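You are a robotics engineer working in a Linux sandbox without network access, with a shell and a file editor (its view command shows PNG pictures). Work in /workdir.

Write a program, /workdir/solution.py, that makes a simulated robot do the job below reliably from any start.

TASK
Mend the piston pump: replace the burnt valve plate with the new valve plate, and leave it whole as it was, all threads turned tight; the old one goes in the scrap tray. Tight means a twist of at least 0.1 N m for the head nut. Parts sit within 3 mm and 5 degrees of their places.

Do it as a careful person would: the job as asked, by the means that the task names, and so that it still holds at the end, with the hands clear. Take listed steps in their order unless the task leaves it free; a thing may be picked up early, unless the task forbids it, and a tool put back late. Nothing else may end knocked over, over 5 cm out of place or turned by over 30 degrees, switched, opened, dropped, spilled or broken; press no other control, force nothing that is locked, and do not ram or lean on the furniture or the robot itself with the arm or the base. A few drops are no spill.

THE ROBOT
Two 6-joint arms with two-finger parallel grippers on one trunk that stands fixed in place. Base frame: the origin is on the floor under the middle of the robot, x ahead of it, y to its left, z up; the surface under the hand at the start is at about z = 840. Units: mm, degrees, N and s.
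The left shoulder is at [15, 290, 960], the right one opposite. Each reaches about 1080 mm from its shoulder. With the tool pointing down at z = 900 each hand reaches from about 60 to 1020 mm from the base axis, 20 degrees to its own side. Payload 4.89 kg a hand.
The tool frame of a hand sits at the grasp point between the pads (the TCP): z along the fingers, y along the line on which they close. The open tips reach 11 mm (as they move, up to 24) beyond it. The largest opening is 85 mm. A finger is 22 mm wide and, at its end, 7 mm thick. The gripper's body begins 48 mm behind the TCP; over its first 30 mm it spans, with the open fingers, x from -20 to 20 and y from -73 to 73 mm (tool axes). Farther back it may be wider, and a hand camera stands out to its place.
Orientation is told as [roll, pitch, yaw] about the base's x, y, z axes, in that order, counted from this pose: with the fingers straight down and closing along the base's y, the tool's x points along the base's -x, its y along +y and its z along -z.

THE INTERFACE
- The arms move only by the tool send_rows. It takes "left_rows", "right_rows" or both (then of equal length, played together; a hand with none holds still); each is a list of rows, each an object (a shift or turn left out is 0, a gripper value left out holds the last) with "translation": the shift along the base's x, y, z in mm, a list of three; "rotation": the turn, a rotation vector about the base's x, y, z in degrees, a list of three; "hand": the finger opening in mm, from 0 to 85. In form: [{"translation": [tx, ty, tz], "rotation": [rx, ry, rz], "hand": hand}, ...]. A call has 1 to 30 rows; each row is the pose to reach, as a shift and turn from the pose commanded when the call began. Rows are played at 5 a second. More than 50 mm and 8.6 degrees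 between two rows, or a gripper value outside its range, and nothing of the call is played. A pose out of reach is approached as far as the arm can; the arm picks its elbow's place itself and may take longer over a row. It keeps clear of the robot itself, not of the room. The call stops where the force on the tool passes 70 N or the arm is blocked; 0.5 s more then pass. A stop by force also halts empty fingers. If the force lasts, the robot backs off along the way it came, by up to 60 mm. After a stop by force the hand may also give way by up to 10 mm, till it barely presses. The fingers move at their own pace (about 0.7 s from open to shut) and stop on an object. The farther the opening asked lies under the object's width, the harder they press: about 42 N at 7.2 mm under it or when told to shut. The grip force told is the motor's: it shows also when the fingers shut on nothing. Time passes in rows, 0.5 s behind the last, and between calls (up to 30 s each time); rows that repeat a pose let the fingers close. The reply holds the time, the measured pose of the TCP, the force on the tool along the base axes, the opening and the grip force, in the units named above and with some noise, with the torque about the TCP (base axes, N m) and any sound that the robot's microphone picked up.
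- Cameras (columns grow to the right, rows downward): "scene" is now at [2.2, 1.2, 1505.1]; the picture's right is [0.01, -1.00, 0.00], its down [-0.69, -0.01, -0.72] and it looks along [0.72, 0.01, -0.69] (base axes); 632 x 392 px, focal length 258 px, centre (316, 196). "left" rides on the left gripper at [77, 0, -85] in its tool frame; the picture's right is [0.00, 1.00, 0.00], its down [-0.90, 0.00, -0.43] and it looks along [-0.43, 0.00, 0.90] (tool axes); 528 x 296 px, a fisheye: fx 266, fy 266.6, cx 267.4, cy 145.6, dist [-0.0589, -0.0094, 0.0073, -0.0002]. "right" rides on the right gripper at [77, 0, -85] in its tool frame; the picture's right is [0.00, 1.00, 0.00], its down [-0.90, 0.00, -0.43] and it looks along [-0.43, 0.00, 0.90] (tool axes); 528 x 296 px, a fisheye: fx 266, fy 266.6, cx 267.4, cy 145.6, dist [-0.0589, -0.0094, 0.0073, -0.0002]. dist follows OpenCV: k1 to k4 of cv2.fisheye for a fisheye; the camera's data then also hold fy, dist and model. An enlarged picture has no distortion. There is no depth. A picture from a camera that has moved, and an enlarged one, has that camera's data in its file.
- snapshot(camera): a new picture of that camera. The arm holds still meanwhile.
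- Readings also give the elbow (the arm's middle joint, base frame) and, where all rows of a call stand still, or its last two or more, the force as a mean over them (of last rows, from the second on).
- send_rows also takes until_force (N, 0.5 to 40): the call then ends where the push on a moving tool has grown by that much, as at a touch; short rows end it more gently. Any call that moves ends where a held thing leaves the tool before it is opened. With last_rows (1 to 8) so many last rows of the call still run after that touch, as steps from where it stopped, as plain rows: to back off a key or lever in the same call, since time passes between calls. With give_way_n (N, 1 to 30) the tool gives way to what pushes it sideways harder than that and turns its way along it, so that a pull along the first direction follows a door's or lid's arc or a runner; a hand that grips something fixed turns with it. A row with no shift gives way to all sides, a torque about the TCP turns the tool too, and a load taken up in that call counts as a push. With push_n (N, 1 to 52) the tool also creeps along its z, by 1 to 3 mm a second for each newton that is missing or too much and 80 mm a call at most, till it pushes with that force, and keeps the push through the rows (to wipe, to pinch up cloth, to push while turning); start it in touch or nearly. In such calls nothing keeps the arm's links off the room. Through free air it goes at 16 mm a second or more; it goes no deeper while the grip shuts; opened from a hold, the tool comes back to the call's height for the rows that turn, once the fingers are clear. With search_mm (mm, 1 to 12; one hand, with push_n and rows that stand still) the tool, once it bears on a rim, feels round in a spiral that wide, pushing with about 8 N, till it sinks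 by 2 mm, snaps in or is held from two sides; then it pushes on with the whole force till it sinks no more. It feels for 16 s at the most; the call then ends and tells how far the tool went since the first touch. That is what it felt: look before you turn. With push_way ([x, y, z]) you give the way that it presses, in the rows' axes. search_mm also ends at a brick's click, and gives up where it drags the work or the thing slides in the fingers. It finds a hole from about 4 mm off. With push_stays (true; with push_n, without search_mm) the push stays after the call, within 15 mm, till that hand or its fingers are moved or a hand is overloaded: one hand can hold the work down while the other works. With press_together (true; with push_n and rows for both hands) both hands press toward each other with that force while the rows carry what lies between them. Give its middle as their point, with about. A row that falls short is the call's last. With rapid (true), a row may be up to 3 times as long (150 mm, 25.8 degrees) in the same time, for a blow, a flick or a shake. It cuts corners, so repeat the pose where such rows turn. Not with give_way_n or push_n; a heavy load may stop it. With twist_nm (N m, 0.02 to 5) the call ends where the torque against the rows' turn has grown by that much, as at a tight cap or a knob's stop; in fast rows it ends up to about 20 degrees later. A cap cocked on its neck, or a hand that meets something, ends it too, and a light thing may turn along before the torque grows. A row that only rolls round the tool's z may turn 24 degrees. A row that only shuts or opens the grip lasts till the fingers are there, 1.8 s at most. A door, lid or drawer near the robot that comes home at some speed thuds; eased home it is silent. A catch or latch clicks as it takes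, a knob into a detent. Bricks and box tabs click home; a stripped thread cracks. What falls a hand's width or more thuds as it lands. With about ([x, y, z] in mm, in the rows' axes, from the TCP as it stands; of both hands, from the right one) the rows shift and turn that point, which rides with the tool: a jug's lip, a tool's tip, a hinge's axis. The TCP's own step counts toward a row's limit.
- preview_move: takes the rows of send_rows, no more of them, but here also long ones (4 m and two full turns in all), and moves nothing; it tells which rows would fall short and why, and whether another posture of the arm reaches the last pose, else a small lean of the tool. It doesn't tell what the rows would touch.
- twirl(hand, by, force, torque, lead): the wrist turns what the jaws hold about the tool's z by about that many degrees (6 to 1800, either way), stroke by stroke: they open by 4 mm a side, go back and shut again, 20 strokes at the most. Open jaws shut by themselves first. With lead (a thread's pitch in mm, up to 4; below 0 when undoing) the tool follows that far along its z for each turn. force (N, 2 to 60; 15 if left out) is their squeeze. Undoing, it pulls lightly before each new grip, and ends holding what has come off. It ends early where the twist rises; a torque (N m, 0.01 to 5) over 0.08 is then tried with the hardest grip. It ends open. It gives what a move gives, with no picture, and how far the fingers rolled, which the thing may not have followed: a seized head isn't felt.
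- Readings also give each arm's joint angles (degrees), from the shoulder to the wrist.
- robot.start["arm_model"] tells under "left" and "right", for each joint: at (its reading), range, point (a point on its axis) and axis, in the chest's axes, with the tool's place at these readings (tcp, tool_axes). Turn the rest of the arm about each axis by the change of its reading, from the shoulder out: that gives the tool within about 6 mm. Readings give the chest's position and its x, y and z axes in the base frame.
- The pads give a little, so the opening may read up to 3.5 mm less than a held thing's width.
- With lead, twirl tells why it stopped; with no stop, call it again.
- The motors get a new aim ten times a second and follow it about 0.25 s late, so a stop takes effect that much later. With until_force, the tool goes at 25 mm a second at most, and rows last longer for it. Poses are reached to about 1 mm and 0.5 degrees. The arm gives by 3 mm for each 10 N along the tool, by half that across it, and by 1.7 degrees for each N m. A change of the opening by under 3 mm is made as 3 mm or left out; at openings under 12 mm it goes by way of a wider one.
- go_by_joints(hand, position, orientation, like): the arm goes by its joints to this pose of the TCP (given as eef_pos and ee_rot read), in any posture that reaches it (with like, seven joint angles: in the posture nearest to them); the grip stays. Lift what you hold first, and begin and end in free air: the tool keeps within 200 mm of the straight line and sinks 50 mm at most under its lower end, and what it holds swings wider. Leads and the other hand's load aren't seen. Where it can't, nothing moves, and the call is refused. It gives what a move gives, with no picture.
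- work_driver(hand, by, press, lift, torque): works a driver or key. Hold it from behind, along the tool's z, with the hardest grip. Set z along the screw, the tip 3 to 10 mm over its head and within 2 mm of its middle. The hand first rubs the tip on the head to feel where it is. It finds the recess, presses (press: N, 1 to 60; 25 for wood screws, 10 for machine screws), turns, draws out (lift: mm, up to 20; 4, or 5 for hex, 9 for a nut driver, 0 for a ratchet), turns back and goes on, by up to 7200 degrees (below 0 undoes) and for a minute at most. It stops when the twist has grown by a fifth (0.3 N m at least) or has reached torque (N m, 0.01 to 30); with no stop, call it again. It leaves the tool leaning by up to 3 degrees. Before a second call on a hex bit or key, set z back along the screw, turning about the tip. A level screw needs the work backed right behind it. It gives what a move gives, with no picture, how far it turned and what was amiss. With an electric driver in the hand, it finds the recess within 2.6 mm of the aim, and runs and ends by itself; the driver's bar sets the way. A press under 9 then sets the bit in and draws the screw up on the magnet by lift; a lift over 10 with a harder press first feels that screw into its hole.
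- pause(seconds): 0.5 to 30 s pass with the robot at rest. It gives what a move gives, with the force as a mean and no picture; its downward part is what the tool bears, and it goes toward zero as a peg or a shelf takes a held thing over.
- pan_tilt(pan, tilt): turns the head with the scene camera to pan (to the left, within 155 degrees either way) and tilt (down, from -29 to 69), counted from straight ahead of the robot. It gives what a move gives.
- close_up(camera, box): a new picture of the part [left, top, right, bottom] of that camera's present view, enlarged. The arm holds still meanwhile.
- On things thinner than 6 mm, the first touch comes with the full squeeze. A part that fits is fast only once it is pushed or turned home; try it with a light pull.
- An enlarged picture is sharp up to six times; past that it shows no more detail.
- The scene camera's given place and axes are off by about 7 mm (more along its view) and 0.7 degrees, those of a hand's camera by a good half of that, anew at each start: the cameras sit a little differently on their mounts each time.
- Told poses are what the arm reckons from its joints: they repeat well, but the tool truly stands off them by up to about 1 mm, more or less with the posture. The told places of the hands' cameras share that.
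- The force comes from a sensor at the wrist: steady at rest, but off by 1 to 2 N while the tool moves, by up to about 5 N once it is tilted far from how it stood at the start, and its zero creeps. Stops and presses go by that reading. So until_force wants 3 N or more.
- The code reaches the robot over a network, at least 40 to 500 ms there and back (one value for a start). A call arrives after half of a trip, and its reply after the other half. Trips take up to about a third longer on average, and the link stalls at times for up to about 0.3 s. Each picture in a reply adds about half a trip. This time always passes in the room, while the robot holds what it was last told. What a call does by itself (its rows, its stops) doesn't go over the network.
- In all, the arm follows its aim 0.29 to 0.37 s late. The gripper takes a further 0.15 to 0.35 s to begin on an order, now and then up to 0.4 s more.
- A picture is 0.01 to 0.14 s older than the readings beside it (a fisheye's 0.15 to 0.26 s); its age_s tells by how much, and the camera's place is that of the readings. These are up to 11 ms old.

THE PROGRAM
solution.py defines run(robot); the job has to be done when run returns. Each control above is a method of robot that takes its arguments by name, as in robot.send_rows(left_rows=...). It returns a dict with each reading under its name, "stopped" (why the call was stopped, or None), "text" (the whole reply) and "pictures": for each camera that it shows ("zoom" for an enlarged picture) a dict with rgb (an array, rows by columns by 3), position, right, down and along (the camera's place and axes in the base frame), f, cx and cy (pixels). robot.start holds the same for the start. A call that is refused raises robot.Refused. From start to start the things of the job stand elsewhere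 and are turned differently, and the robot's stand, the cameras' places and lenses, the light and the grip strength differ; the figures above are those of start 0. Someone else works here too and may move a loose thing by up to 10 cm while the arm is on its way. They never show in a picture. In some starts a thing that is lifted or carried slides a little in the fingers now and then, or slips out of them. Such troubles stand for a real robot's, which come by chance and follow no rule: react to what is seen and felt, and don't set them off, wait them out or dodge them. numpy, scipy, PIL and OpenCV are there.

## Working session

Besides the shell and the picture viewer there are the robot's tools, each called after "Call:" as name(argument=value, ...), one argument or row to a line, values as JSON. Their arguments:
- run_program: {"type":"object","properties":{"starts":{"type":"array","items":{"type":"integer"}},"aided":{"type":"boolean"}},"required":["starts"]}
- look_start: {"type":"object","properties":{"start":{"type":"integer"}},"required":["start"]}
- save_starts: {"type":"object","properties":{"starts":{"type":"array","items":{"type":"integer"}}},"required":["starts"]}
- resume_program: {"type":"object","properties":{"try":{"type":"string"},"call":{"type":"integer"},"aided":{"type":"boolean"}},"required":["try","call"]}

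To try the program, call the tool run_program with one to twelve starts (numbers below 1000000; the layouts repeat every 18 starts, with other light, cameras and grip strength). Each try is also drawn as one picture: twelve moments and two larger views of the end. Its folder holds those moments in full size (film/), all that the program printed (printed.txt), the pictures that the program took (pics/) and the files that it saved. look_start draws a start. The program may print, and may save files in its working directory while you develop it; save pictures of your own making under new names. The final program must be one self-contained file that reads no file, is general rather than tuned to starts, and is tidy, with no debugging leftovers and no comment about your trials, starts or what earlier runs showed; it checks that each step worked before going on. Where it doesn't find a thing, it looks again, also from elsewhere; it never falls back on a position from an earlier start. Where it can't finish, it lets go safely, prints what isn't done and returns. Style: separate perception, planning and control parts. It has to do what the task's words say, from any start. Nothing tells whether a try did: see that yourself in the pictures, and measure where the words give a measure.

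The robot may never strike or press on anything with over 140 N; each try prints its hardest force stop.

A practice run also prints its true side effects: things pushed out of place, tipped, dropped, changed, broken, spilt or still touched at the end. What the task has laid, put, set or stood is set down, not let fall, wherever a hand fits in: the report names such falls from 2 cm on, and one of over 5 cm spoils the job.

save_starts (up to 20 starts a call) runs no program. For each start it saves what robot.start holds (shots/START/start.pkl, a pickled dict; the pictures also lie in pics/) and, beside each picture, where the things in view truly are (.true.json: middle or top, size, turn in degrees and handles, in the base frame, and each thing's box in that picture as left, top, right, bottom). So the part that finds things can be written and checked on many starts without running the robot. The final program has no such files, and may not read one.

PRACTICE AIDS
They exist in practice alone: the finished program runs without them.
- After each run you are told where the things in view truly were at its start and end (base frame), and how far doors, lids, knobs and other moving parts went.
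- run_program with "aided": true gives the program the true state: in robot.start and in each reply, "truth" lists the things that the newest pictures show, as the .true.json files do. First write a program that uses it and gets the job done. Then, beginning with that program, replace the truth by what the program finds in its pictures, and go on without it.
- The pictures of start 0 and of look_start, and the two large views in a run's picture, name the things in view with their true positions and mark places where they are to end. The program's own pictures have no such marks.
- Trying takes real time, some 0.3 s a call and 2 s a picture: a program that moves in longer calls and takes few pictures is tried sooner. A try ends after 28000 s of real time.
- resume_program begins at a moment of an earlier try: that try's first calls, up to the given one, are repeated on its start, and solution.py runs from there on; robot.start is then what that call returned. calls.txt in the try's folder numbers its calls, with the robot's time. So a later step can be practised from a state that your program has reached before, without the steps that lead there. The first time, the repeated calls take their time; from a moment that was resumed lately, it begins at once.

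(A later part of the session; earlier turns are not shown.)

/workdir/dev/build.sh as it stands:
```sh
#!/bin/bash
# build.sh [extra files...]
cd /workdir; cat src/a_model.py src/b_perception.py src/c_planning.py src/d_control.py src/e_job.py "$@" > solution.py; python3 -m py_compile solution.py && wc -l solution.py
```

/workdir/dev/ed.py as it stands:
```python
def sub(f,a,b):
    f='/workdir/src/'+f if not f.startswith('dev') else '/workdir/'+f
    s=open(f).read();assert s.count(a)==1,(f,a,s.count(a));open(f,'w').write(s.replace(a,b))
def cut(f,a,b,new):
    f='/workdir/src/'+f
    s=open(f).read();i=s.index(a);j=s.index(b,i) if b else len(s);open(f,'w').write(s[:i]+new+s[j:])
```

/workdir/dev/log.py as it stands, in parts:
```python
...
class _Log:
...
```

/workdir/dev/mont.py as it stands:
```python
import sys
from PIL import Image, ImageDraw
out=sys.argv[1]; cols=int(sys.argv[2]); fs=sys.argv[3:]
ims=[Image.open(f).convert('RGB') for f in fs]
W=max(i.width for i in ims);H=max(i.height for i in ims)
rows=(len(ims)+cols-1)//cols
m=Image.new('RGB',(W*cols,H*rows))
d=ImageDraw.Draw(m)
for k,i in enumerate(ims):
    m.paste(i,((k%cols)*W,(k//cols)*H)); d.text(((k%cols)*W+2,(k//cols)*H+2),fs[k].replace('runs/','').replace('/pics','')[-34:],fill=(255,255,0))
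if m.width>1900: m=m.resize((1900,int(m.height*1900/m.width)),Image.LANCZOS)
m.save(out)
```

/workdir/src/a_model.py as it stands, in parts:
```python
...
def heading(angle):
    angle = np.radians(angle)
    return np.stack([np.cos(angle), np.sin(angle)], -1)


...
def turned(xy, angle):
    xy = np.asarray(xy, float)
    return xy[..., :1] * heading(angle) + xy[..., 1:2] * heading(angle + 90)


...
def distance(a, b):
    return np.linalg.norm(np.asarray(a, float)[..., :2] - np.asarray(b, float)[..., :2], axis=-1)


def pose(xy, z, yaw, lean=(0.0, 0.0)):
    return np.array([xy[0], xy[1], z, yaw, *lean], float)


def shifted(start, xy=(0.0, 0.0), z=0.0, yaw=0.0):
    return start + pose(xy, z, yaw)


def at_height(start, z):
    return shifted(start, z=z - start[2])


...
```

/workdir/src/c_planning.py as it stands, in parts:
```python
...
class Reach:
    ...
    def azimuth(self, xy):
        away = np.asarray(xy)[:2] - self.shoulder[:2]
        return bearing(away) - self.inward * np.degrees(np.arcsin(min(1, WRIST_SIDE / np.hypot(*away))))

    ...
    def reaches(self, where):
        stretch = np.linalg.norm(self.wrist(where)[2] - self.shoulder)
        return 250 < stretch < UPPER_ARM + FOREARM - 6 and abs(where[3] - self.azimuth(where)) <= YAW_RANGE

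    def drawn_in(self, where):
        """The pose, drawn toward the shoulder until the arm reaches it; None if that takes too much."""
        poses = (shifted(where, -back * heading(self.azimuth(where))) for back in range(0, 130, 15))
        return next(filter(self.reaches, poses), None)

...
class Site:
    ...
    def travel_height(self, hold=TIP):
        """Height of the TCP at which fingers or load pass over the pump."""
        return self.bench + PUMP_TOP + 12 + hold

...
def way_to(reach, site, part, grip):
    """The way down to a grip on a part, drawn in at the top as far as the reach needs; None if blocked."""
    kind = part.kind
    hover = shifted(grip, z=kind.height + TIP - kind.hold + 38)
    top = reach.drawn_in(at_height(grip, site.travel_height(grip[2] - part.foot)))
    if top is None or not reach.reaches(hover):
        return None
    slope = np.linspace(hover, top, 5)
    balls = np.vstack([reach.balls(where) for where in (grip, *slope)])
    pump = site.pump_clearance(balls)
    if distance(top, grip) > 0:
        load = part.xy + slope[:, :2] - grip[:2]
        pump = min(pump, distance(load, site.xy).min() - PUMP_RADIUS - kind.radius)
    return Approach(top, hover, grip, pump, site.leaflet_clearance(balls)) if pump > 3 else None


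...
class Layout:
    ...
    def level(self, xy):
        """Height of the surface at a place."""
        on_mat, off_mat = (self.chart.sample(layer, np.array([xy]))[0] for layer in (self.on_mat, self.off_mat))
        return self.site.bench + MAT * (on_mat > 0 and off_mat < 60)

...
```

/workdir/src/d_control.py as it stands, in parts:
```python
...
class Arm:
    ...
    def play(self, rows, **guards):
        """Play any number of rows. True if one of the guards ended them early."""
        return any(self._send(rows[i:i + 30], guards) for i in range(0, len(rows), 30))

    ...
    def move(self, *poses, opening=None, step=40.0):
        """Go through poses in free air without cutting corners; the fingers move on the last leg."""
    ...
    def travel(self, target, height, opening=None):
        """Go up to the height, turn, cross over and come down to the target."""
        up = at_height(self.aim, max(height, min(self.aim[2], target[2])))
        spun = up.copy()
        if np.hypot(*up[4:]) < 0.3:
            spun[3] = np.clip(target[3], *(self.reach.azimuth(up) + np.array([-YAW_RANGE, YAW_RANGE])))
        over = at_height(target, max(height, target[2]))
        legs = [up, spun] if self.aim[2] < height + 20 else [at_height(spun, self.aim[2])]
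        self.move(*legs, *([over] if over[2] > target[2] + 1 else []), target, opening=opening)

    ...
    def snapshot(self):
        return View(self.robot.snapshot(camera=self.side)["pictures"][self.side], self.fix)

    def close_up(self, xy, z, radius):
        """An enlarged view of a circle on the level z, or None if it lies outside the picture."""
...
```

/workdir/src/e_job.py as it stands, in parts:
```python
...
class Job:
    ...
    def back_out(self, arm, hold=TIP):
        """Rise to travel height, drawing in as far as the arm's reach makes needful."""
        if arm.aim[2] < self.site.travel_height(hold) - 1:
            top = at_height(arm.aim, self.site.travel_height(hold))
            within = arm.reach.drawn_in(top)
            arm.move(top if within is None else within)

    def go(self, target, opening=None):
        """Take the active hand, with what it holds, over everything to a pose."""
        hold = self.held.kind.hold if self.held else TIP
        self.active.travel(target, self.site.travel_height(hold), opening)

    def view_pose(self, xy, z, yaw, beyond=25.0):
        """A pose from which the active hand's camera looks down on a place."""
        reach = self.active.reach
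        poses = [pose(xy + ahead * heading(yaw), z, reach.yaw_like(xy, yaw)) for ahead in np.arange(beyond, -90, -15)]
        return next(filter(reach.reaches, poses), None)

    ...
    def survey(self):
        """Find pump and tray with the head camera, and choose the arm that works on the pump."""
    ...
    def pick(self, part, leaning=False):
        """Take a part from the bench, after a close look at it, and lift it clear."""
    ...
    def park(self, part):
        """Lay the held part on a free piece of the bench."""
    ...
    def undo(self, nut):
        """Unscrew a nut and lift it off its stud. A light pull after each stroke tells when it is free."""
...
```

```bash
cd /workdir; sed -n '/fit the head/,$p' runs/021_start13/printed.txt | cut -c1-230 | head -50; grep -n -i "slip\|again\|search" runs/021_start{0,2,8}/printed.txt | grep -v "move<\|close_up" | cut -c1-160; sed -n '/take off the head$/,/take off the oil/p' runs/021_start13/printed.txt | cut -c1-200
```

```text
== fit the head
165 547.2 l move<travel<go 14 [869.8, 430.1, 1105.1] [0.0, 0.0, -4.3] F [0.4, -0.8, -0.2] Tz -0.01 w 84.9 0   real 758
166 548.8 l move<pick<take 4 [870.9, 430.6, 960.4] [0.0, 0.1, -4.2] F [-0.2, 0.3, 0.4] Tz -0.01 w 84.9 0   real 760
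167 close_up close_up<measure<pick {'camera': 'left', 'box': [170, 30, 364, 224]} real 760
    measure_disc [[870.37, 430.27], 841.6, 14, 85.7] -> [870.24, 430.35, 85.67] 0.0s
168 552.2 l feel<reach_down<pick 12 [870.5, 430.2, 902.4] [0.0, 0.1, -4.2] F [0.2, -0.3, 1.0] Tz -0.01 w 42.3 0   real 763
169 553.9 l fingers<clasp<pick 1 [870.5, 430.0, 902.5] [0.0, 0.1, -4.3] F [-1.2, -1.9, 0.7] Tz -0.04 w 26.0 41   real 765
170 555.3 l move<pick<take 3 [870.3, 430.1, 926.9] [0.0, 0.1, -4.2] F [0.3, 0.3, -5.0] Tz -0.03 w 26.0 41   real 767
171 557.6 l move<pick<take 7 [870.9, 430.3, 1104.7] [0.0, 0.1, -4.3] F [-0.1, 0.1, -5.2] Tz -0.01 w 26.0 40   real 770
172 561.2 l move<travel<go 17 [810.9, 270.9, 1104.8] [0.2, 0.0, -44.9] F [0.1, -0.1, 0.5] Tz 0.01 w 0.0 27 stopped in row 13 (left hand): the held thing left the tool; the commanded pose is now the measured one {'heard': 'thud'} r
The head slipped out of the fingers.
173 563.2 l move<travel<go 6 [880.2, 269.6, 1078.9] [0.2, 0.0, -1.0] F [0.3, -0.3, -0.1] Tz 0.0 w 85.1 0   real 777
174 snapshot snapshot<search<find_again {'camera': 'left'} real 778
175 close_up close_up<measure<search {'camera': 'left', 'box': [271, 8, 391, 128]} real 779
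    measure_disc [[844.9, 348.4], 841.6, 12, 85.67] -> None 0.0s
176 close_up close_up<measure<search {'camera': 'left', 'box': [140, 0, 260, 120]} real 779
    measure_disc [[810.4, 190.9], 841.6, 12, 85.67] -> None 0.0s
177 close_up close_up<measure<search {'camera': 'left', 'box': [161, 141, 260, 240]} real 780
    measure_disc [[1012.9, 186.4], 841.6, 12, 85.67] -> None 0.0s
178 567.3 l move<travel<go 12 [847.3, 330.7, 1077.1] [0.0, 0.1, 58.8] F [0.1, -0.6, 0.9] Tz 0.01 w 85.1 0   real 783
179 snapshot snapshot<search<find_again {'camera': 'left'} real 783
180 close_up close_up<measure<search {'camera': 'left', 'box': [214, 45, 337, 168]} real 784
    measure_disc [[844.9, 346.9], 841.6, 12, 85.67] -> None 0.0s
181 close_up close_up<measure<search {'camera': 'left', 'box': [292, 0, 411, 119]} real 785
    measure_disc [[723.4, 322.9], 841.6, 12, 85.67] -> None 0.0s
182 close_up close_up<measure<search {'camera': 'left', 'box': [148, 0, 271, 123]} real 786
    measure_disc [[871.9, 240.4], 841.6, 12, 85.67] -> None 0.0s
183 close_up close_up<measure<search {'camera': 'left', 'box': [54, 28, 157, 131]} real 786
    measure_disc [[1017.4, 184.9], 841.6, 12, 85.67] -> None 0.0s
184 571.7 l move<travel<go 12 [844.7, 209.9, 1078.1] [0.0, 0.1, -61.2] F [0.4, 0.2, 0.5] Tz 0.01 w 85.1 0   real 789
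185 snapshot snapshot<search<find_again {'camera': 'left'} real 790
186 close_up close_up<measure<search {'camera': 'left', 'box': [56, 11, 160, 115]} real 791
    measure_disc [[628.9, 159.4], 841.6, 12, 85.67] -> None 0.0s
187 close_up close_up<measure<search {'camera': 'left', 'box': [262, 0, 386, 124]} real 792
    measure_disc [[846.4, 346.9], 841.6, 12, 85.67] -> None 0.0s
188 close_up close_up<measure<search {'camera': 'left', 'box': [142, 25, 261, 144]} real 792
    measure_disc [[765.4, 186.4], 841.6, 12, 85.67] -> None 0.0s
189 close_up close_up<measure<search {'camera': 'left', 'box': [80, 89, 176, 185]} real 793
    measure_disc [[696.4, 70.9], 841.6, 12, 85.67] -> None 0.0s
190 576.4 l move<travel<go 14 [776.8, 332.6, 1078.2] [0.0, 0.1, 118.9] F [-0.4, 0.2, 0.2] Tz -0.02 w 85.1 0   real 796
191 snapshot snapshot<search<find_again {'camera': 'left'} real 797
192 close_up close_up<measure<search {'camera': 'left', 'box': [151, 22, 271, 142]} real 798
    measure_disc [[846.4, 348.4], 841.6, 12, 85.67] -> None 0.0s
193 close_up close_up<measure<search {'camera': 'left', 'box': [373, 0, 478, 105]} real 798
    measure_disc [[633.4, 154.9], 841.6, 12, 85.67] -> None 0.0s
194 close_up close_up<measure<search {'camera': 'left', 'box': [250, 0, 376, 126]} real 799
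    measure_disc [[768.4, 235.9], 841.6, 12, 85.67] -> None 0.0s
195 close_up close_up<measure<search {'camera': 'left', 'box': [230, 49, 351, 170]} real 800
    measure_disc [[742.9, 333.4], 841.6, 12, 85.67] -> None 0.0s
196 582.7 l move<travel<go 17 [775.1, 212.2, 1078.8] [-0.1, -0.1, -121.3] F [-0.2, 0.3, 0.0] Tz -0.01 w 85.1 0   real 804
runs/021_start0/printed.txt:48:23 snapshot snapshot<search<find_new_plate {'camera': 'right'} real 63
runs/021_start0/printed.txt:275:The head slipped out of the fingers.
runs/021_start0/printed.txt:278:165 snapshot snapshot<search<find_again {'camera': 'right'} real 800
runs/021_start0/printed.txt:509:336 snapshot snapshot<search<inspect {'camera': 'right'} real 1533
runs/021_start2/printed.txt:48:23 snapshot snapshot<search<find_new_plate {'camera': 'left'} real 48
runs/021_start2/printed.txt:516:331 snapshot snapshot<search<inspect {'camera': 'left'} real 1462
runs/021_start8/printed.txt:48:23 snapshot snapshot<search<find_new_plate {'camera': 'right'} real 63
runs/021_start8/printed.txt:53:Trying again: the hand fell short of its pose.
runs/021_start8/printed.txt:55:Trying again: the hand fell short of its pose.
runs/021_start8/printed.txt:228:The burnt valve plate slipped out of the fingers.
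runs/021_start8/printed.txt:537:349 snapshot snapshot<search<inspect {'camera': 'right'} real 1591
== take off the head
105 405.0 l move<travel<go 11 [794.7, 230.1, 1068.4] [-0.1, -0.1, -45.3] F [-0.1, 0.7, 1.3] Tz 0.0 w 42.1 0   real 575
106 407.4 l feel<reach_down<lift_off 8 [795.5, 229.9, 1032.4] [-0.1, 0.0, -45.3] F [-0.3, 0.1, 1.2] Tz 0.01 w 42.1 0   real 578
107 409.7 l fingers<clasp<lift_off 1 [795.4, 229.9, 1032.6] [0.0, -0.1, -45.2] F [-1.4, 0.9, 3.2] Tz 0.11 w 26.0 41   real 586
108 412.6 l feel<lift_off<take 10 [796.1, 230.2, 1078.0] [-0.1, 0.0, -45.3] F [-0.5, 0.2, -5.3] Tz 0.0 w 26.0 41   real 591
109 416.1 l move<travel<go 13 [870.5, 430.1, 1104.9] [0.0, 0.0, -4.4] F [-0.4, -0.2, -4.7] Tz -0.02 w 26.0 41   real 596
110 418.3 l move<lay<park 7 [871.2, 430.4, 938.6] [0.0, 0.0, -4.4] F [0.0, -0.1, -5.0] Tz -0.02 w 26.0 41   real 599
111 420.9 l feel<lay<park 10 [870.6, 430.2, 902.6] [0.0, 0.1, -4.4] F [-1.0, -0.1, -3.9] Tz 0.01 w 26.0 41 TOUCH  real 603
112 422.9 l release<lay<park 4 [870.4, 431.0, 935.0] [0.0, 0.0, -4.4] F [-0.5, 0.6, 0.5] Tz -0.01 w 48.3 0   real 605
113 425.3 l move<lay<park 7 [870.3, 429.9, 1105.4] [0.0, 0.0, -4.3] F [-0.3, 0.1, 0.8] Tz -0.01 w 48.3 0   real 607
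      T ['valve plate', [790.0, -60.0, 855.0], -106.0, 0, [840.0, 871.0]]
      T ['pad head', [871.0, 430.0, 870.0], -94.0, 0, [842.0, 898.0]]
      T ['head nut', [700.0, -95.0, 849.0], -64.0, 0, [840.0, 858.0]]
      T ['head nut', [836.0, 75.0, 849.0], -64.0, 0, [840.0, 858.0]]
      T ['head nut', [806.0, 35.0, 849.0], -64.0, 0, [840.0, 858.0]]
      T ['head nut', [491.0, 120.0, 849.0], -65.0, 0, [840.0, 858.0]]
== take off the oil baffle
```

View /workdir/runs/021_start13/film.png

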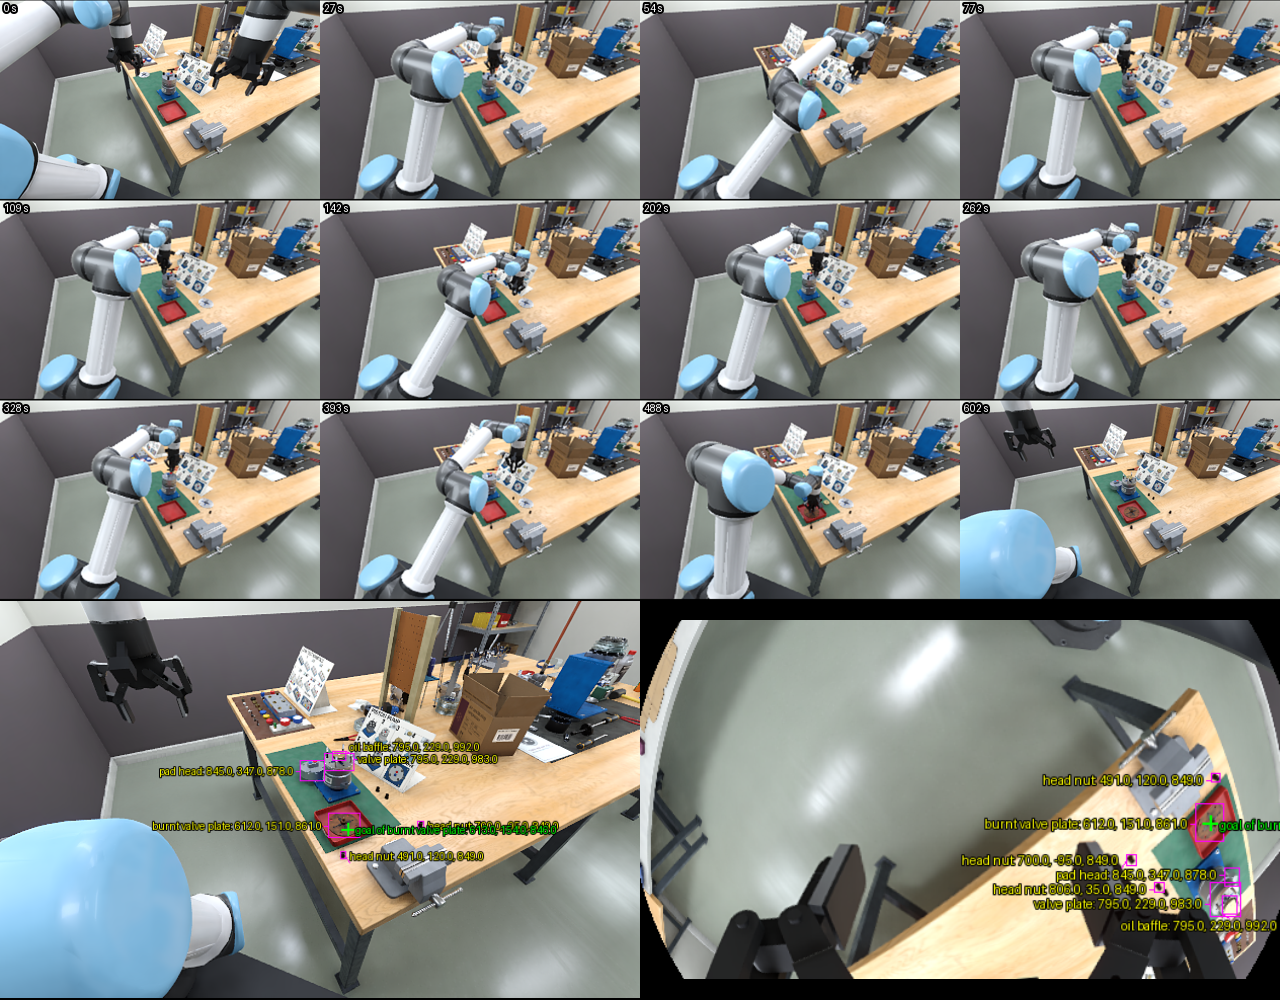

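```bash
cd /workdir && sed -n '262,300p' runs/021_start0/printed.txt | cut -c1-250; echo; sed -n '46,66p;218,262p' runs/021_start8/printed.txt | cut -c1-250
```

```text
      T ['pad head', [371.0, -305.0, 868.0], 105.0, 0, [840.0, 896.0]]
      T ['head nut', [426.0, -415.0, 849.0], -105.0, 0, [840.0, 858.0]]
      T ['head nut', [456.0, -235.0, 849.0], -105.0, 0, [840.0, 858.0]]
      T ['burnt valve plate', [544.0, -26.0, 861.0], -90.0, 0, [846.0, 877.0]]
      T ['scrap tray', [542.0, -25.0, 856.0], -180.0, 0, [842.0, 870.0]]
== fit the head
157 558.8 r move<travel<go 17 [370.1, -304.8, 1104.1] [-0.1, -0.2, 15.2] F [0.2, 0.3, 0.0] Tz 0.0 w 84.7 0   real 786
158 560.5 r move<pick<take 4 [369.5, -304.8, 958.9] [-0.1, 0.1, 15.2] F [0.0, 1.0, 0.2] Tz 0.01 w 84.7 0   real 787
159 close_up close_up<measure<pick {'camera': 'right', 'box': [175, 24, 369, 218]} real 788
    measure_disc [[370.06, -304.73], 840.1, 14, -74.76] -> [370.85, -305.37, -74.5] 0.0s
160 564.3 r feel<reach_down<pick 12 [371.1, -305.5, 900.8] [-0.1, 0.0, 15.2] F [-0.4, 0.8, 0.2] Tz 0.0 w 42.2 0   real 791
161 566.7 r fingers<clasp<pick 1 [370.9, -305.5, 901.0] [-0.1, 0.0, 15.1] F [0.2, 1.2, 0.4] Tz -0.03 w 25.8 42   real 794
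162 568.3 r move<pick<take 3 [370.7, -305.6, 926.6] [-0.2, 0.0, 15.2] F [-0.2, 0.4, 0.3] Tz -0.02 w 0.0 34 stopped in row 3 (right hand): the held thing left the tool; the commanded pose is now the measured one  real 796
The head slipped out of the fingers.
163 570.0 r move<back_out<find_again 4 [370.4, -305.3, 1069.3] [-0.2, -0.1, 15.2] F [-0.3, 1.0, -0.3] Tz -0.01 w 0.0 34   real 798
164 571.9 r move<travel<go 5 [440.2, -310.3, 1078.7] [-0.1, 0.1, -3.7] F [-0.1, 1.0, -0.1] Tz 0.0 w 85.3 0   real 799
165 snapshot snapshot<search<find_again {'camera': 'right'} real 800
166 close_up close_up<measure<search {'camera': 'right', 'box': [207, 0, 335, 128]} real 801
    measure_disc [[371.7, -306.1], 840.1, 12, -74.5] -> [371.05, -305.63, -74.84] 0.0s
167 574.8 r move<travel<go 5 [371.4, -305.6, 1105.3] [-0.2, -0.2, 15.1] F [-0.2, 0.6, -0.3] Tz 0.0 w 85.3 0   real 803
168 576.5 r move<pick<take 4 [370.5, -305.4, 958.9] [-0.1, 0.1, 15.1] F [-0.3, 0.2, 0.6] Tz 0.0 w 85.3 0   real 804
169 close_up close_up<measure<pick {'camera': 'right', 'box': [174, 24, 368, 218]} real 805
    measure_disc [[371.05, -305.63], 840.1, 14, -74.84] -> [371.58, -305.55, -74.62] 0.0s
170 580.3 r feel<reach_down<pick 12 [372.1, -305.4, 901.1] [-0.1, 0.0, 15.1] F [0.2, 1.1, 0.2] Tz -0.01 w 42.5 0   real 808
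171 582.0 r fingers<clasp<pick 1 [372.1, -305.5, 901.1] [0.2, 0.0, 15.4] F [-2.2, 0.0, 2.4] Tz -0.07 w 25.8 42   real 810
172 583.7 r move<pick<take 3 [371.5, -305.7, 926.1] [0.3, -0.1, 15.5] F [0.1, 0.6, -6.8] Tz -0.01 w 25.8 41   real 813
173 586.0 r move<pick<take 7 [371.2, -306.1, 1105.0] [0.3, -0.1, 15.5] F [-0.3, 0.6, -6.4] Tz -0.01 w 25.8 41   real 816
174 592.2 r move<travel<go 26 [725.5, -99.4, 1093.6] [0.1, 0.0, 89.9] F [0.1, 0.5, -5.5] Tz 0.01 w 25.8 41   real 824
175 595.0 r feel<fit<carry 9 [725.6, -99.6, 1069.8] [0.1, 0.1, 89.9] F [-0.2, 0.5, -5.9] Tz 0.01 w 25.8 42   real 828
176 597.8 r feel<fit<carry 9 [725.6, -99.7, 1033.4] [0.1, 0.0, 89.9] F [-0.5, 0.2, -4.7] Tz 0.04 w 25.8 42 TOUCH  real 833
177 599.9 r release<fit<carry 4 [725.3, -99.5, 1065.2] [0.1, 0.0, 89.9] F [-0.1, 0.3, -1.0] Tz -0.01 w 42.5 0   real 836
      T ['valve plate', [725.0, -100.0, 983.0], -180.0, 0, [968.0, 999.0]]
      T ['oil baffle', [725.0, -100.0, 992.0], -180.0, 0, [987.0, 998.0]]
      T ['pad head', [726.0, -100.0, 1000.0], 180.0, 0, [972.0, 1028.0]]
      T ['head nut', [426.0, -415.0, 849.0], -105.0, 0, [840.0, 858.0]]
      T ['head nut', [415.0, -480.0, 849.0], -105.0, 0, [840.0, 858.0]]
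      T ['head nut', [485.0, -390.0, 849.0], -105.0, 0, [840.0, 858.0]]
      T ['head nut', [456.0, -235.0, 849.0], -105.0, 0, [840.0, 858.0]]
      T ['burnt valve plate', [544.0, -26.0, 861.0], -90.0, 0, [846.0, 877.0]]

== find the new valve plate
22 42.4 r move<travel<go 9 [828.1, -86.9, 1077.2] [-0.1, -0.1, 14.4] F [-0.3, 0.1, -0.3] Tz -0.01 w 85.3 0   real 62
23 snapshot snapshot<search<find_new_plate {'camera': 'right'} real 63
24 close_up close_up<measure<search {'camera': 'right', 'box': [309, 30, 415, 136]} real 64
    measure_disc [[784.73, 34.2], 841.0, 12, 0.71] -> [784.64, 34.38, 176.66] 0.0s
== lay ready the new valve plate
25 44.9 r move<travel<rest 24 [827.4, -87.6, 1096.4] [-0.1, -0.3, 14.4] F [0.1, 0.0, -0.3] Tz -0.03 w 85.3 0   real 66
Trying again: the hand fell short of its pose.
26 46.3 r move<travel<rest 19 [825.6, -87.9, 1100.5] [-0.1, -0.3, 14.4] F [-0.4, 0.3, -0.4] Tz -0.04 w 85.3 0   real 67
Trying again: the hand fell short of its pose.
27 51.5 r move<travel<rest 19 [359.2, -479.7, 1290.3] [0.1, -0.2, -37.6] F [-0.8, 0.6, 0.4] Tz -0.05 w 85.3 0   real 72
28 57.6 l move<travel<go 22 [717.2, -69.2, 1088.6] [0.0, 0.1, -27.2] F [0.8, -0.4, 0.1] Tz 0.01 w 85.3 0   real 76
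29 close_up close_up<head_view<ready_camera {'camera': 'left', 'box': [181, 117, 346, 282]} real 78
    measure_disc [[774.73, -100.3], 971.0, 18] -> [780.42, -104.55, -0.6] 0.0s
    measure_disc [[774.73, -100.3], 971.0, 6] -> [774.8, -100.27, 2.3] 0.0s
    calibrate [971.0, [774.73, -100.3, 0.71]] -> [[2.97, -3.98, -0.83, 0.51, -0.51, 0.09, 0.0], [774.73, -100.3, 0.71], 0.08] 0.1s
30 61.4 l move<travel<go 8 [783.4, 34.4, 1076.0] [0.3, -2.4, -63.6] F [0.7, -0.4, 1.1] Tz 0.0 w 85.3 0   real 80
31 63.1 l move<pick<carry 4 [784.1, 35.4, 935.8] [-0.2, -2.6, -63.1] F [-0.6, -0.8, 1.1] Tz 0.01 w 85.3 0   real 81
32 close_up close_up<measure<pick {'camera': 'left', 'box': [163, 29, 369, 235]} real 83
    measure_disc [[784.64, 34.38], 841.0, 14, 176.66] -> [786.92, 34.6, 175.52] 0.1s
33 67.0 l feel<reach_down<pick 13 [786.2, 34.8, 874.8] [0.0, -2.1, -64.6] F [-1.2, -0.6, 1.1] Tz 0.03 w 41.8 0   real 85
      T ['head nut', [400.0, -395.0, 849.0], -106.0, 0, [840.0, 858.0]]
      T ['head nut', [425.0, -270.0, 849.0], -106.0, 0, [840.0, 858.0]]
      T ['head nut', [374.0, -311.0, 849.0], -106.0, 0, [840.0, 858.0]]
      T ['burnt valve plate', [775.0, -100.0, 983.0], -180.0, 0, [968.0, 999.0]]
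      T ['scrap tray', [592.0, -25.0, 856.0], 180.0, 0, [842.0, 870.0]]
== scrap the burnt valve plate
129 491.3 r move<travel<go 8 [774.2, -99.8, 1067.8] [-0.1, 0.2, 0.6] F [0.8, 0.0, -0.2] Tz -0.02 w 29.9 0   real 698
130 495.1 r feel<reach_down<lift_off 15 [774.9, -100.3, 999.8] [-0.1, 0.2, 0.5] F [0.7, 0.2, -0.3] Tz 0.01 w 29.9 0   real 701
131 496.6 r fingers<clasp<lift_off 1 [774.9, -100.3, 999.9] [0.0, 0.2, 0.5] F [0.6, 0.8, -0.1] Tz 0.02 w 17.3 29   real 703
132 499.1 r feel<lift_off<take 10 [774.9, -100.2, 1044.4] [0.0, 0.1, 0.5] F [0.8, 0.3, -0.9] Tz -0.01 w 0.0 22 stopped in row 9 (right hand): the held thing left the tool; the commanded pose is now the measured one  real 707
The burnt valve plate slipped out of the fingers.
133 500.1 r move<back_out<find_again 1 [775.2, -100.2, 1067.1] [0.0, 0.1, 0.5] F [0.8, 0.2, -1.0] Tz -0.04 w 0.0 22   real 708
134 501.8 r move<travel<go 1 [774.9, -100.1, 1067.6] [-0.1, 0.1, 0.6] F [0.6, 0.5, -0.6] Tz -0.03 w 29.9 0   real 709
135 505.5 r feel<reach_down<lift_off 14 [774.7, -100.0, 1000.1] [-0.1, 0.2, 0.6] F [0.6, 0.0, -0.5] Tz -0.01 w 29.9 0   real 713
136 507.0 r fingers<clasp<lift_off 1 [774.7, -100.0, 1000.2] [-0.1, 0.2, 0.5] F [0.4, -0.1, 0.3] Tz 0.0 w 16.9 29   real 716
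137 509.9 r feel<lift_off<take 10 [774.9, -100.0, 1049.8] [-0.1, 0.2, 0.6] F [1.0, 0.4, -3.6] Tz -0.02 w 16.9 29   real 720
138 513.4 r move<travel<go 13 [588.1, 210.4, 1076.5] [-0.1, 0.2, 0.5] F [0.9, 0.2, -3.8] Tz -0.02 w 16.9 29   real 726
139 snapshot snapshot<look_at_tray<scrap {'camera': 'right'} real 727
    find_tray [[591.23, -19.8], 130] -> [[591.73, -25.3], 90.0, True] 0.0s
140 515.8 r move<travel<go 6 [591.4, -25.5, 1075.8] [-0.1, 0.2, 0.6] F [0.6, 0.9, -3.2] Tz -0.02 w 16.9 29   real 730
141 518.1 r move<lay<scrap 7 [591.5, -25.1, 914.3] [-0.1, 0.1, 0.5] F [0.6, 0.7, -3.0] Tz -0.02 w 16.9 28   real 733
142 520.8 r feel<lay<scrap 10 [592.0, -25.0, 878.1] [-0.1, -0.1, 0.7] F [0.7, 0.5, -2.4] Tz -0.01 w 16.9 29 TOUCH  real 737
143 522.9 r release<lay<scrap 4 [592.0, -25.7, 913.2] [-0.1, -0.1, 0.7] F [0.9, 0.5, -0.7] Tz -0.03 w 36.4 0   real 739
144 525.1 r move<lay<scrap 7 [591.4, -25.5, 1075.7] [-0.1, -0.1, 0.7] F [1.1, 0.3, -0.9] Tz -0.01 w 36.4 0   real 741
      T ['valve plate', [530.0, -295.0, 855.0], -4.0, 0, [840.0, 871.0]]
      T ['oil baffle', [625.0, -150.0, 847.0], -166.0, 0, [842.0, 853.0]]
      T ['pad head', [510.0, -456.0, 868.0], 104.0, 0, [840.0, 896.0]]
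      T ['head nut', [435.0, -341.0, 849.0], -106.0, 0, [840.0, 858.0]]
      T ['head nut', [400.0, -395.0, 849.0], -106.0, 0, [840.0, 858.0]]
      T ['head nut', [425.0, -270.0, 849.0], -106.0, 0, [840.0, 858.0]]
      T ['head nut', [374.0, -311.0, 849.0], -106.0, 0, [840.0, 858.0]]
      T ['burnt valve plate', [593.0, -25.0, 861.0], -180.0, 0, [846.0, 877.0]]
      T ['scrap tray', [592.0, -25.0, 856.0], 180.0, 0, [842.0, 870.0]]
== fit the new valve plate
145 528.0 r move<travel<go 10 [529.6, -295.0, 1075.8] [0.3, -0.2, -4.2] F [0.7, 0.3, -0.5] Tz -0.04 w 85.3 0   real 743
146 529.7 r move<pick<take 4 [529.9, -295.1, 932.9] [0.1, 0.0, -4.3] F [0.9, 0.4, -0.5] Tz 0.0 w 85.3 0   real 745
147 close_up close_up<measure<pick {'camera': 'right', 'box': [166, 25, 365, 224]} real 745
    measure_disc [[529.73, -295.3], 839.0, 14, 175.52] -> [530.0, -294.6, 176.48] 0.0s
148 533.6 r feel<reach_down<pick 13 [530.3, -294.9, 872.3] [0.1, 0.0, -3.8] F [0.8, 0.4, 0.2] Tz 0.0 w 29.9 0   real 748
149 535.3 r fingers<clasp<pick 1 [530.2, -294.9, 872.5] [0.1, 0.0, -3.3] F [0.7, 0.0, -0.1] Tz -0.01 w 17.3 29   real 750
150 536.7 r move<pick<take 3 [530.1, -294.6, 896.9] [0.1, 0.0, -3.3] F [0.7, 0.4, -3.4] Tz -0.05 w 17.3 28   real 753
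151 539.0 r move<pick<take 7 [529.8, -295.9, 1075.8] [0.1, 0.0, -3.3] F [0.8, 0.5, -3.9] Tz -0.02 w 17.3 29   real 755
152 545.9 r move<travel<go 30 [713.9, -148.4, 1076.5] [-0.1, -0.2, 177.1] F [0.2, 0.4, -3.0] Tz -0.02 w 17.3 29   real 765
153 547.8 r move<travel<go 5 [775.0, -100.1, 1065.0] [-0.1, -0.2, -179.2] F [0.5, 0.2, -3.3] Tz -0.01 w 17.3 29   real 768
154 550.4 r feel<fit<carry 9 [774.7, -100.6, 1041.0] [-0.1, -0.2, -179.2] F [0.5, 0.4, -3.0] Tz -0.01 w 17.3 29   real 771
```

```bash
cd /workdir && ls runs/021_start13/pics | tail -70 | grep png | tr '\n' ' '; P=runs/021_start13/pics; python3 dev/mont.py pics/a.png 3 $(ls $P/*_left.png | tail -6)
```

```text
027_left.png 028_zoom.png 032_zoom.png 169_left.png 171_left.png 173_left.png 182_zoom.png 194_zoom.png 206_zoom.png 213_left.png 214_zoom.png 215_zoom.png 216_zoom.png 218_left.png 219_zoom.png 220_zoom.png 221_zoom.png 222_zoom.png 224_left.png 225_zoom.png 226_zoom.png 227_zoom.png 228_zoom.png 231_left.png 232_zoom.png 233_zoom.png 234_zoom.png 235_zoom.png 237_left.png 238_zoom.png 239_zoom.png 240_zoom.png 241_zoom.png 244_left.png 245_zoom.png 
```

View /workdir/pics/a.png

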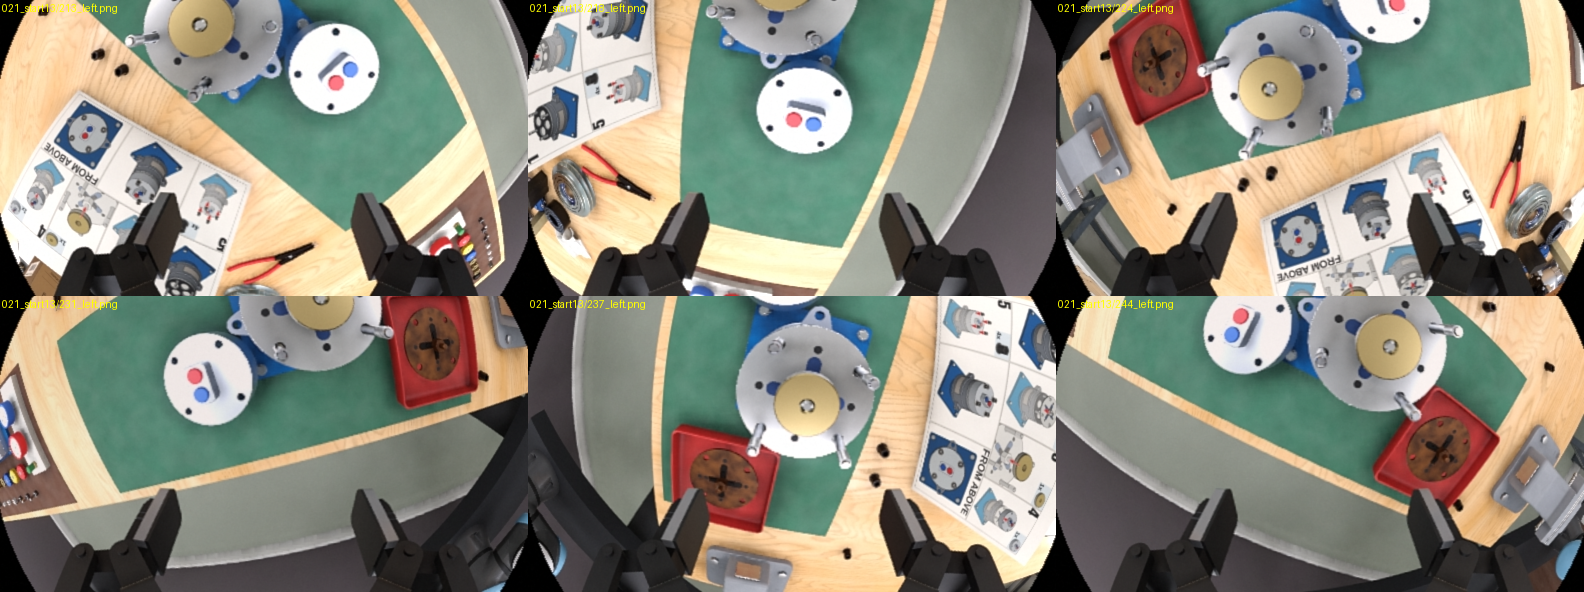

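```bash
cd /workdir && cat > /tmp/e7.py <<'EOF'
import sys;sys.path.insert(0,'/workdir/dev')
from ed import *
sub('c_planning.py','''        """The pose, drawn toward the shoulder until the arm reaches it; None if that takes too much."""
        poses = (shifted(where, -back * heading(self.azimuth(where))) for back in range(0, 130, 15))
        return next(filter(self.reaches, poses), None)''','''        """The pose, drawn toward the shoulder until the arm reaches it; as it is if that takes too much."""
        poses = (shifted(where, -back * heading(self.azimuth(where))) for back in range(0, 130, 15))
        return next(filter(self.reaches, poses), where)''')
sub('c_planning.py','if top is None or not reach.reaches(hover):','if not (reach.reaches(top) and reach.reaches(hover)):')
sub('e_job.py','''            top = at_height(arm.aim, self.site.travel_height(hold))
            within = arm.reach.drawn_in(top)
            arm.move(top if within is None else within)''','''            arm.move(arm.reach.drawn_in(at_height(arm.aim, self.site.travel_height(hold))))''')
sub('d_control.py','up = at_height(self.aim, max(height, min(self.aim[2], target[2])))','up = self.reach.drawn_in(at_height(self.aim, max(height, min(self.aim[2], target[2]))))')
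EOF
python3 /tmp/e7.py
cat > dev/test4.py <<'EOF'
def run(robot):
    robot=_Log(robot)
    job=Job(robot)
    job.survey();site=job.site;arm=job.arm;job.new.on_pump=True
    az=arm.reach.azimuth(site.xy)
    for i,nut in enumerate(job.nuts):
        job.undo(nut)
        xy=site.xy+turned([(-220,-200),(-340,-200),(-260,-320),(-170,-55)][i],site.angle)
        for k,(h,v) in enumerate([(204,0),(204,40),(100,0),(204,20),(40,40),(204,40)] if i%2 else [(204,40),(204,0),(100,20),(204,20),(204,40)]):
            end=pose(xy,840+h+33,az+30*k)
            job.go(shifted(end,(v*4,0)))
            rows=[(shifted(end,(v*(3-j),0)),85 if j==0 else None) for j in range(6)]
            job.held=None
            arm.play(rows)
            nut.foot=job.layout.level(xy)
            job.go(job.view_pose(xy,1079,az,70),85);arm.snapshot()
            T=min((t for t in robot.truth if t['name']=='head nut'),key=lambda t:distance(t['centre'],xy))
            print('DROP',i,h,v,np.round(xy),T)
            nut.xy=np.array(T['centre'][:2],float)
            arm.close_up(nut.xy,850,30)
            zs=[v for k,v in T.items() if isinstance(v,list) and len(v)==2][-1]
            if T.get('tilt',0)>10 or abs(zs[1]-zs[0]-18)>0.9:
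                for t in (0,70,-100):
                    job.go(pose(nut.xy,925,az+t));arm.close_up(nut.xy,850,30)
                break
            try: job.pick(nut)
            except Trouble as e: print(e);break
        else: job.park(nut)
EOF
grep -m1 -A25 '"head nut"' shots/0/pics/000_scene.true.json | head -40; dev/build.sh dev/log.py dev/test4.py
```

```text
{"time_s": 0.0, "things": [{"name": "valve plate", "centre": [935.0, -65.0, 857.0], "size": [106.0, 106.0, 31.0], "yaw": -164.0, "tilt": 0, "foot_top_z": [842.0, 873.0], "box": [317, 150, 330, 165]}, {"name": "pad head", "centre": [725.0, -100.0, 1000.0], "size": [106.0, 106.0, 56.0], "yaw": 180.0, "tilt": 0, "foot_top_z": [972.0, 1028.0], "box": [328, 146, 360, 172]}, {"name": "head nut", "centre": [697.0, -134.0, 1015.0], "size": [17.0, 17.0, 18.0], "yaw": -180.0, "tilt": 0, "foot_top_z": [1006.0, 1024.0], "box": [352, 154, 358, 161]}, {"name": "head nut", "centre": [753.0, -134.0, 1015.0], "size": [17.0, 17.0, 18.0], "yaw": -180.0, "tilt": 0, "foot_top_z": [1006.0, 1024.0]}, {"name": "head nut", "centre": [691.0, -72.0, 1015.0], "size": [17.0, 17.0, 18.0], "yaw": -180.0, "tilt": 0, "foot_top_z": [1006.0, 1024.0], "box": [334, 155, 339, 162]}, {"name": "scrap", "top": [542.0, -25.0, 846.0], "size": [144.0, 144.0], "yaw": 180.0}, {"name": "scrap tray", "centre": [542.0, -25.0, 856.0], "size": [150.0, 150.0, 28.0], "yaw": 180.0, "tilt": 0, "foot_top_z": [842.0, 870.0], "box": [297, 205, 346, 246]}, {"name": "vice jaw", "centre": [260.0, -90.0, 910.0], "moves": "slides", "axis": [-1.0, 0.0, 0.0], "now": 0.0, "shut_open": [0.0, 80.0], "box": [320, 260, 387, 335]}, {"name": "piston pump leaflet", "centre": [760.0, -375.0, 947.0], "size": [310.0, 163.0, 213.0], "yaw": 178.0, "tilt": 0, "foot_top_z": [840.0, 1053.0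], "box": [383, 118, 453, 216]}]}
1358 solution.py
```

Call:
run_program(
  starts=[1],
  aided=true,
)

```text
start 1: the program crashed; ended at 103 s after 34 calls; force stops 0; side effects: ve nut is still touched; picture: runs/022_start1/film.png
truly, at the start (base frame, mm): valve plate middle [892.0, 67.0, 857.0], turned 78.0 degrees; pad head middle [725.0, 0.0, 1000.0], turned 180.0 degrees; head nut middle [697.0, -34.0, 1015.0], turned -180.0 degrees; head nut middle [753.0, -34.0, 1015.0], turned -180.0 degrees; head nut middle [759.0, 28.0, 1015.0], turned -180.0 degrees; head nut middle [691.0, 28.0, 1015.0], turned -180.0 degrees; scrap top [542.0, 75.0, 846.0], turned 180.0 degrees; vice jaw middle [260.0, 10.0, 910.0], slid to 0.0 (shut 0.0, open 80.0); scrap tray middle [542.0, 75.0, 856.0], turned 180.0 degrees
truly, at the end (base frame, mm): valve plate middle [892.0, 67.0, 857.0], turned 78.0 degrees; pad head middle [725.0, 0.0, 1000.0], turned 180.0 degrees; head nut middle [697.0, -34.0, 1015.0], turned -180.0 degrees; head nut middle [753.0, -34.0, 1015.0], turned -180.0 degrees; head nut middle [681.0, -155.0, 1058.0], turned -142.0 degrees; head nut middle [691.0, 28.0, 1015.0], turned -180.0 degrees; burnt valve plate middle [725.0, 0.0, 983.0], turned -180.0 degrees; scrap top [542.0, 75.0, 846.0], turned 180.0 degrees; piston pump leaflet middle [772.0, -228.0, 947.0], turned -168.0 degrees; scrap tray middle [542.0, 75.0, 856.0], turned 180.0 degrees; spare ring pliers grip middle [1021.0, -258.0, 845.0], turned to -0.0 degrees (shut 0.0, open 9.0); left carton flap middle [613.0, -775.0, 1081.0], turned to 100.0 degrees (shut 0.0, open 190.0)
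truly, parts that move: vice jaw slides from 0 (shut) to 80 (open) mm: 0 at the start, 0 to 0 on the way, 0 at the end; left carton flap turns from 0 (shut) to 190 (open) degrees: 100 at the start, 100 to 100 on the way, 100 at the end; spare ring pliers grip turns from 0 (shut) to 9 (open) degrees: -0 at the start, -0 to -0 on the way, -0 at the end
.65, -0.03, 0.65, 0.0], [724.99, -0.16, -0.38], 0.32] 0.3s
22 36.4 l move<travel<go 16 [759.1, 27.7, 1066.1] [0.0, -0.2, -120.3] F [-0.6, -0.3, 0.6] Tz 0.0 w 19.2 0   real 43
23 38.1 l feel<undo 5 [759.4, 27.4, 1041.9] [0.0, -0.2, -120.3] F [0.2, -0.5, 0.5] Tz 0.01 w 19.2 0   real 44
24 39.4 l fingers<clasp<undo 1 [758.5, 28.0, 1041.9] [-0.1, -0.2, -120.3] F [-2.2, 1.0, 0.2] Tz 0.03 w 12.7 31   real 48
25 42.6 l undo 12 [758.3, 28.6, 1042.8] [0.0, -0.3, 135.8] F [-3.4, 2.8, -6.2] Tz -0.03 w 12.7 31   real 57
26 50.5 l undo 30 [758.8, 28.2, 1043.2] [0.2, -0.1, 135.2] F [-0.6, 2.4, -4.8] Tz -0.03 w 12.7 30   real 69
27 58.4 l undo 30 [758.7, 28.4, 1042.7] [0.1, -0.3, 135.9] F [-0.7, 2.6, -6.6] Tz -0.04 w 12.7 31   real 81
28 66.1 l undo 30 [758.5, 28.5, 1043.0] [0.0, -0.2, 135.9] F [-0.3, 2.0, -5.2] Tz -0.05 w 12.7 30   real 91
29 74.2 l undo 30 [758.9, 28.1, 1043.5] [0.1, -0.1, 135.4] F [-0.4, 2.0, -6.2] Tz -0.03 w 12.7 31   real 102
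30 82.1 l undo 30 [758.8, 28.1, 1043.1] [0.1, -0.1, 135.9] F [-0.7, 2.4, -6.6] Tz -0.04 w 12.7 30   real 112
31 90.1 l undo 30 [759.0, 28.1, 1042.4] [0.1, -0.3, 135.5] F [-1.0, 2.9, -5.9] Tz -0.04 w 12.7 31   real 123
32 97.8 l undo 30 [758.9, 27.8, 1046.6] [0.2, 0.2, 135.3] F [-0.1, -0.6, 0.2] Tz -0.03 w 12.7 30   real 133
33 99.1 l feel<undo 3 [758.6, 28.2, 1053.5] [0.2, 0.2, 135.2] F [-0.2, -0.5, 0.2] Tz -0.03 w 12.7 30   real 135
34 103.4 l move<travel<go 19 [681.1, -154.9, 1075.7] [-0.3, -0.1, -22.3] F [0.6, -0.3, -0.2] Tz -0.01 w 12.7 31   real 142
Traceback (most recent call last):
  File "solution.py", line 1341, in run
    job.go(shifted(end,(v*4,0)))
    ~~~~~~^^^^^^^^^^^^^^^^^^^^^^
  File "solution.py", line 798, in go
    self.active.travel(target, self.site.travel_height(hold), opening)
    ~~~~~~~~~~~~~~~~~~^^^^^^^^^^^^^^^^^^^^^^^^^^^^^^^^^^^^^^^^^^^^^^^^
  File "solution.py", line 712, in travel
    self.move(*legs, *([over] if over[2] > target[2] + 1 else []), target, opening=opening)
    ~~~~~~~~~^^^^^^^^^^^^^^^^^^^^^^^^^^^^^^^^^^^^^^^^^^^^^^^^^^^^^^^^^^^^^^^^^^^^^^^^^^^^^^
  File "solution.py", line 702, in move
    self.glide(rows)
    ~~~~~~~~~~^^^^^^
  File "solution.py", line 687, in glide
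    raise Trouble("the hand fell short of its pose")
<run_path>.Trouble: the hand fell short of its pose
```

```bash
cd /workdir && grep "DROP\|could not" runs/022_start1/printed.txt | cut -c1-300; ls runs/022_start1/pics | grep png | tr '\n' ' '
```

```text
000_left.png 000_right.png 000_scene.png 003_scene.png 006_zoom.png 008_zoom.png 011_zoom.png 013_zoom.png 015_zoom.png 018_zoom.png 020_zoom.png 
```

```bash
cd /workdir && sed -i 's/(v\*4,0)/(0,v*4)/; s/(v\*(3-j),0)/(0,v*(3-j))/; s/(-260,-320)/(-330,-300)/' dev/test4.py && dev/build.sh dev/log.py dev/test4.py
```

```text
1358 solution.py
```

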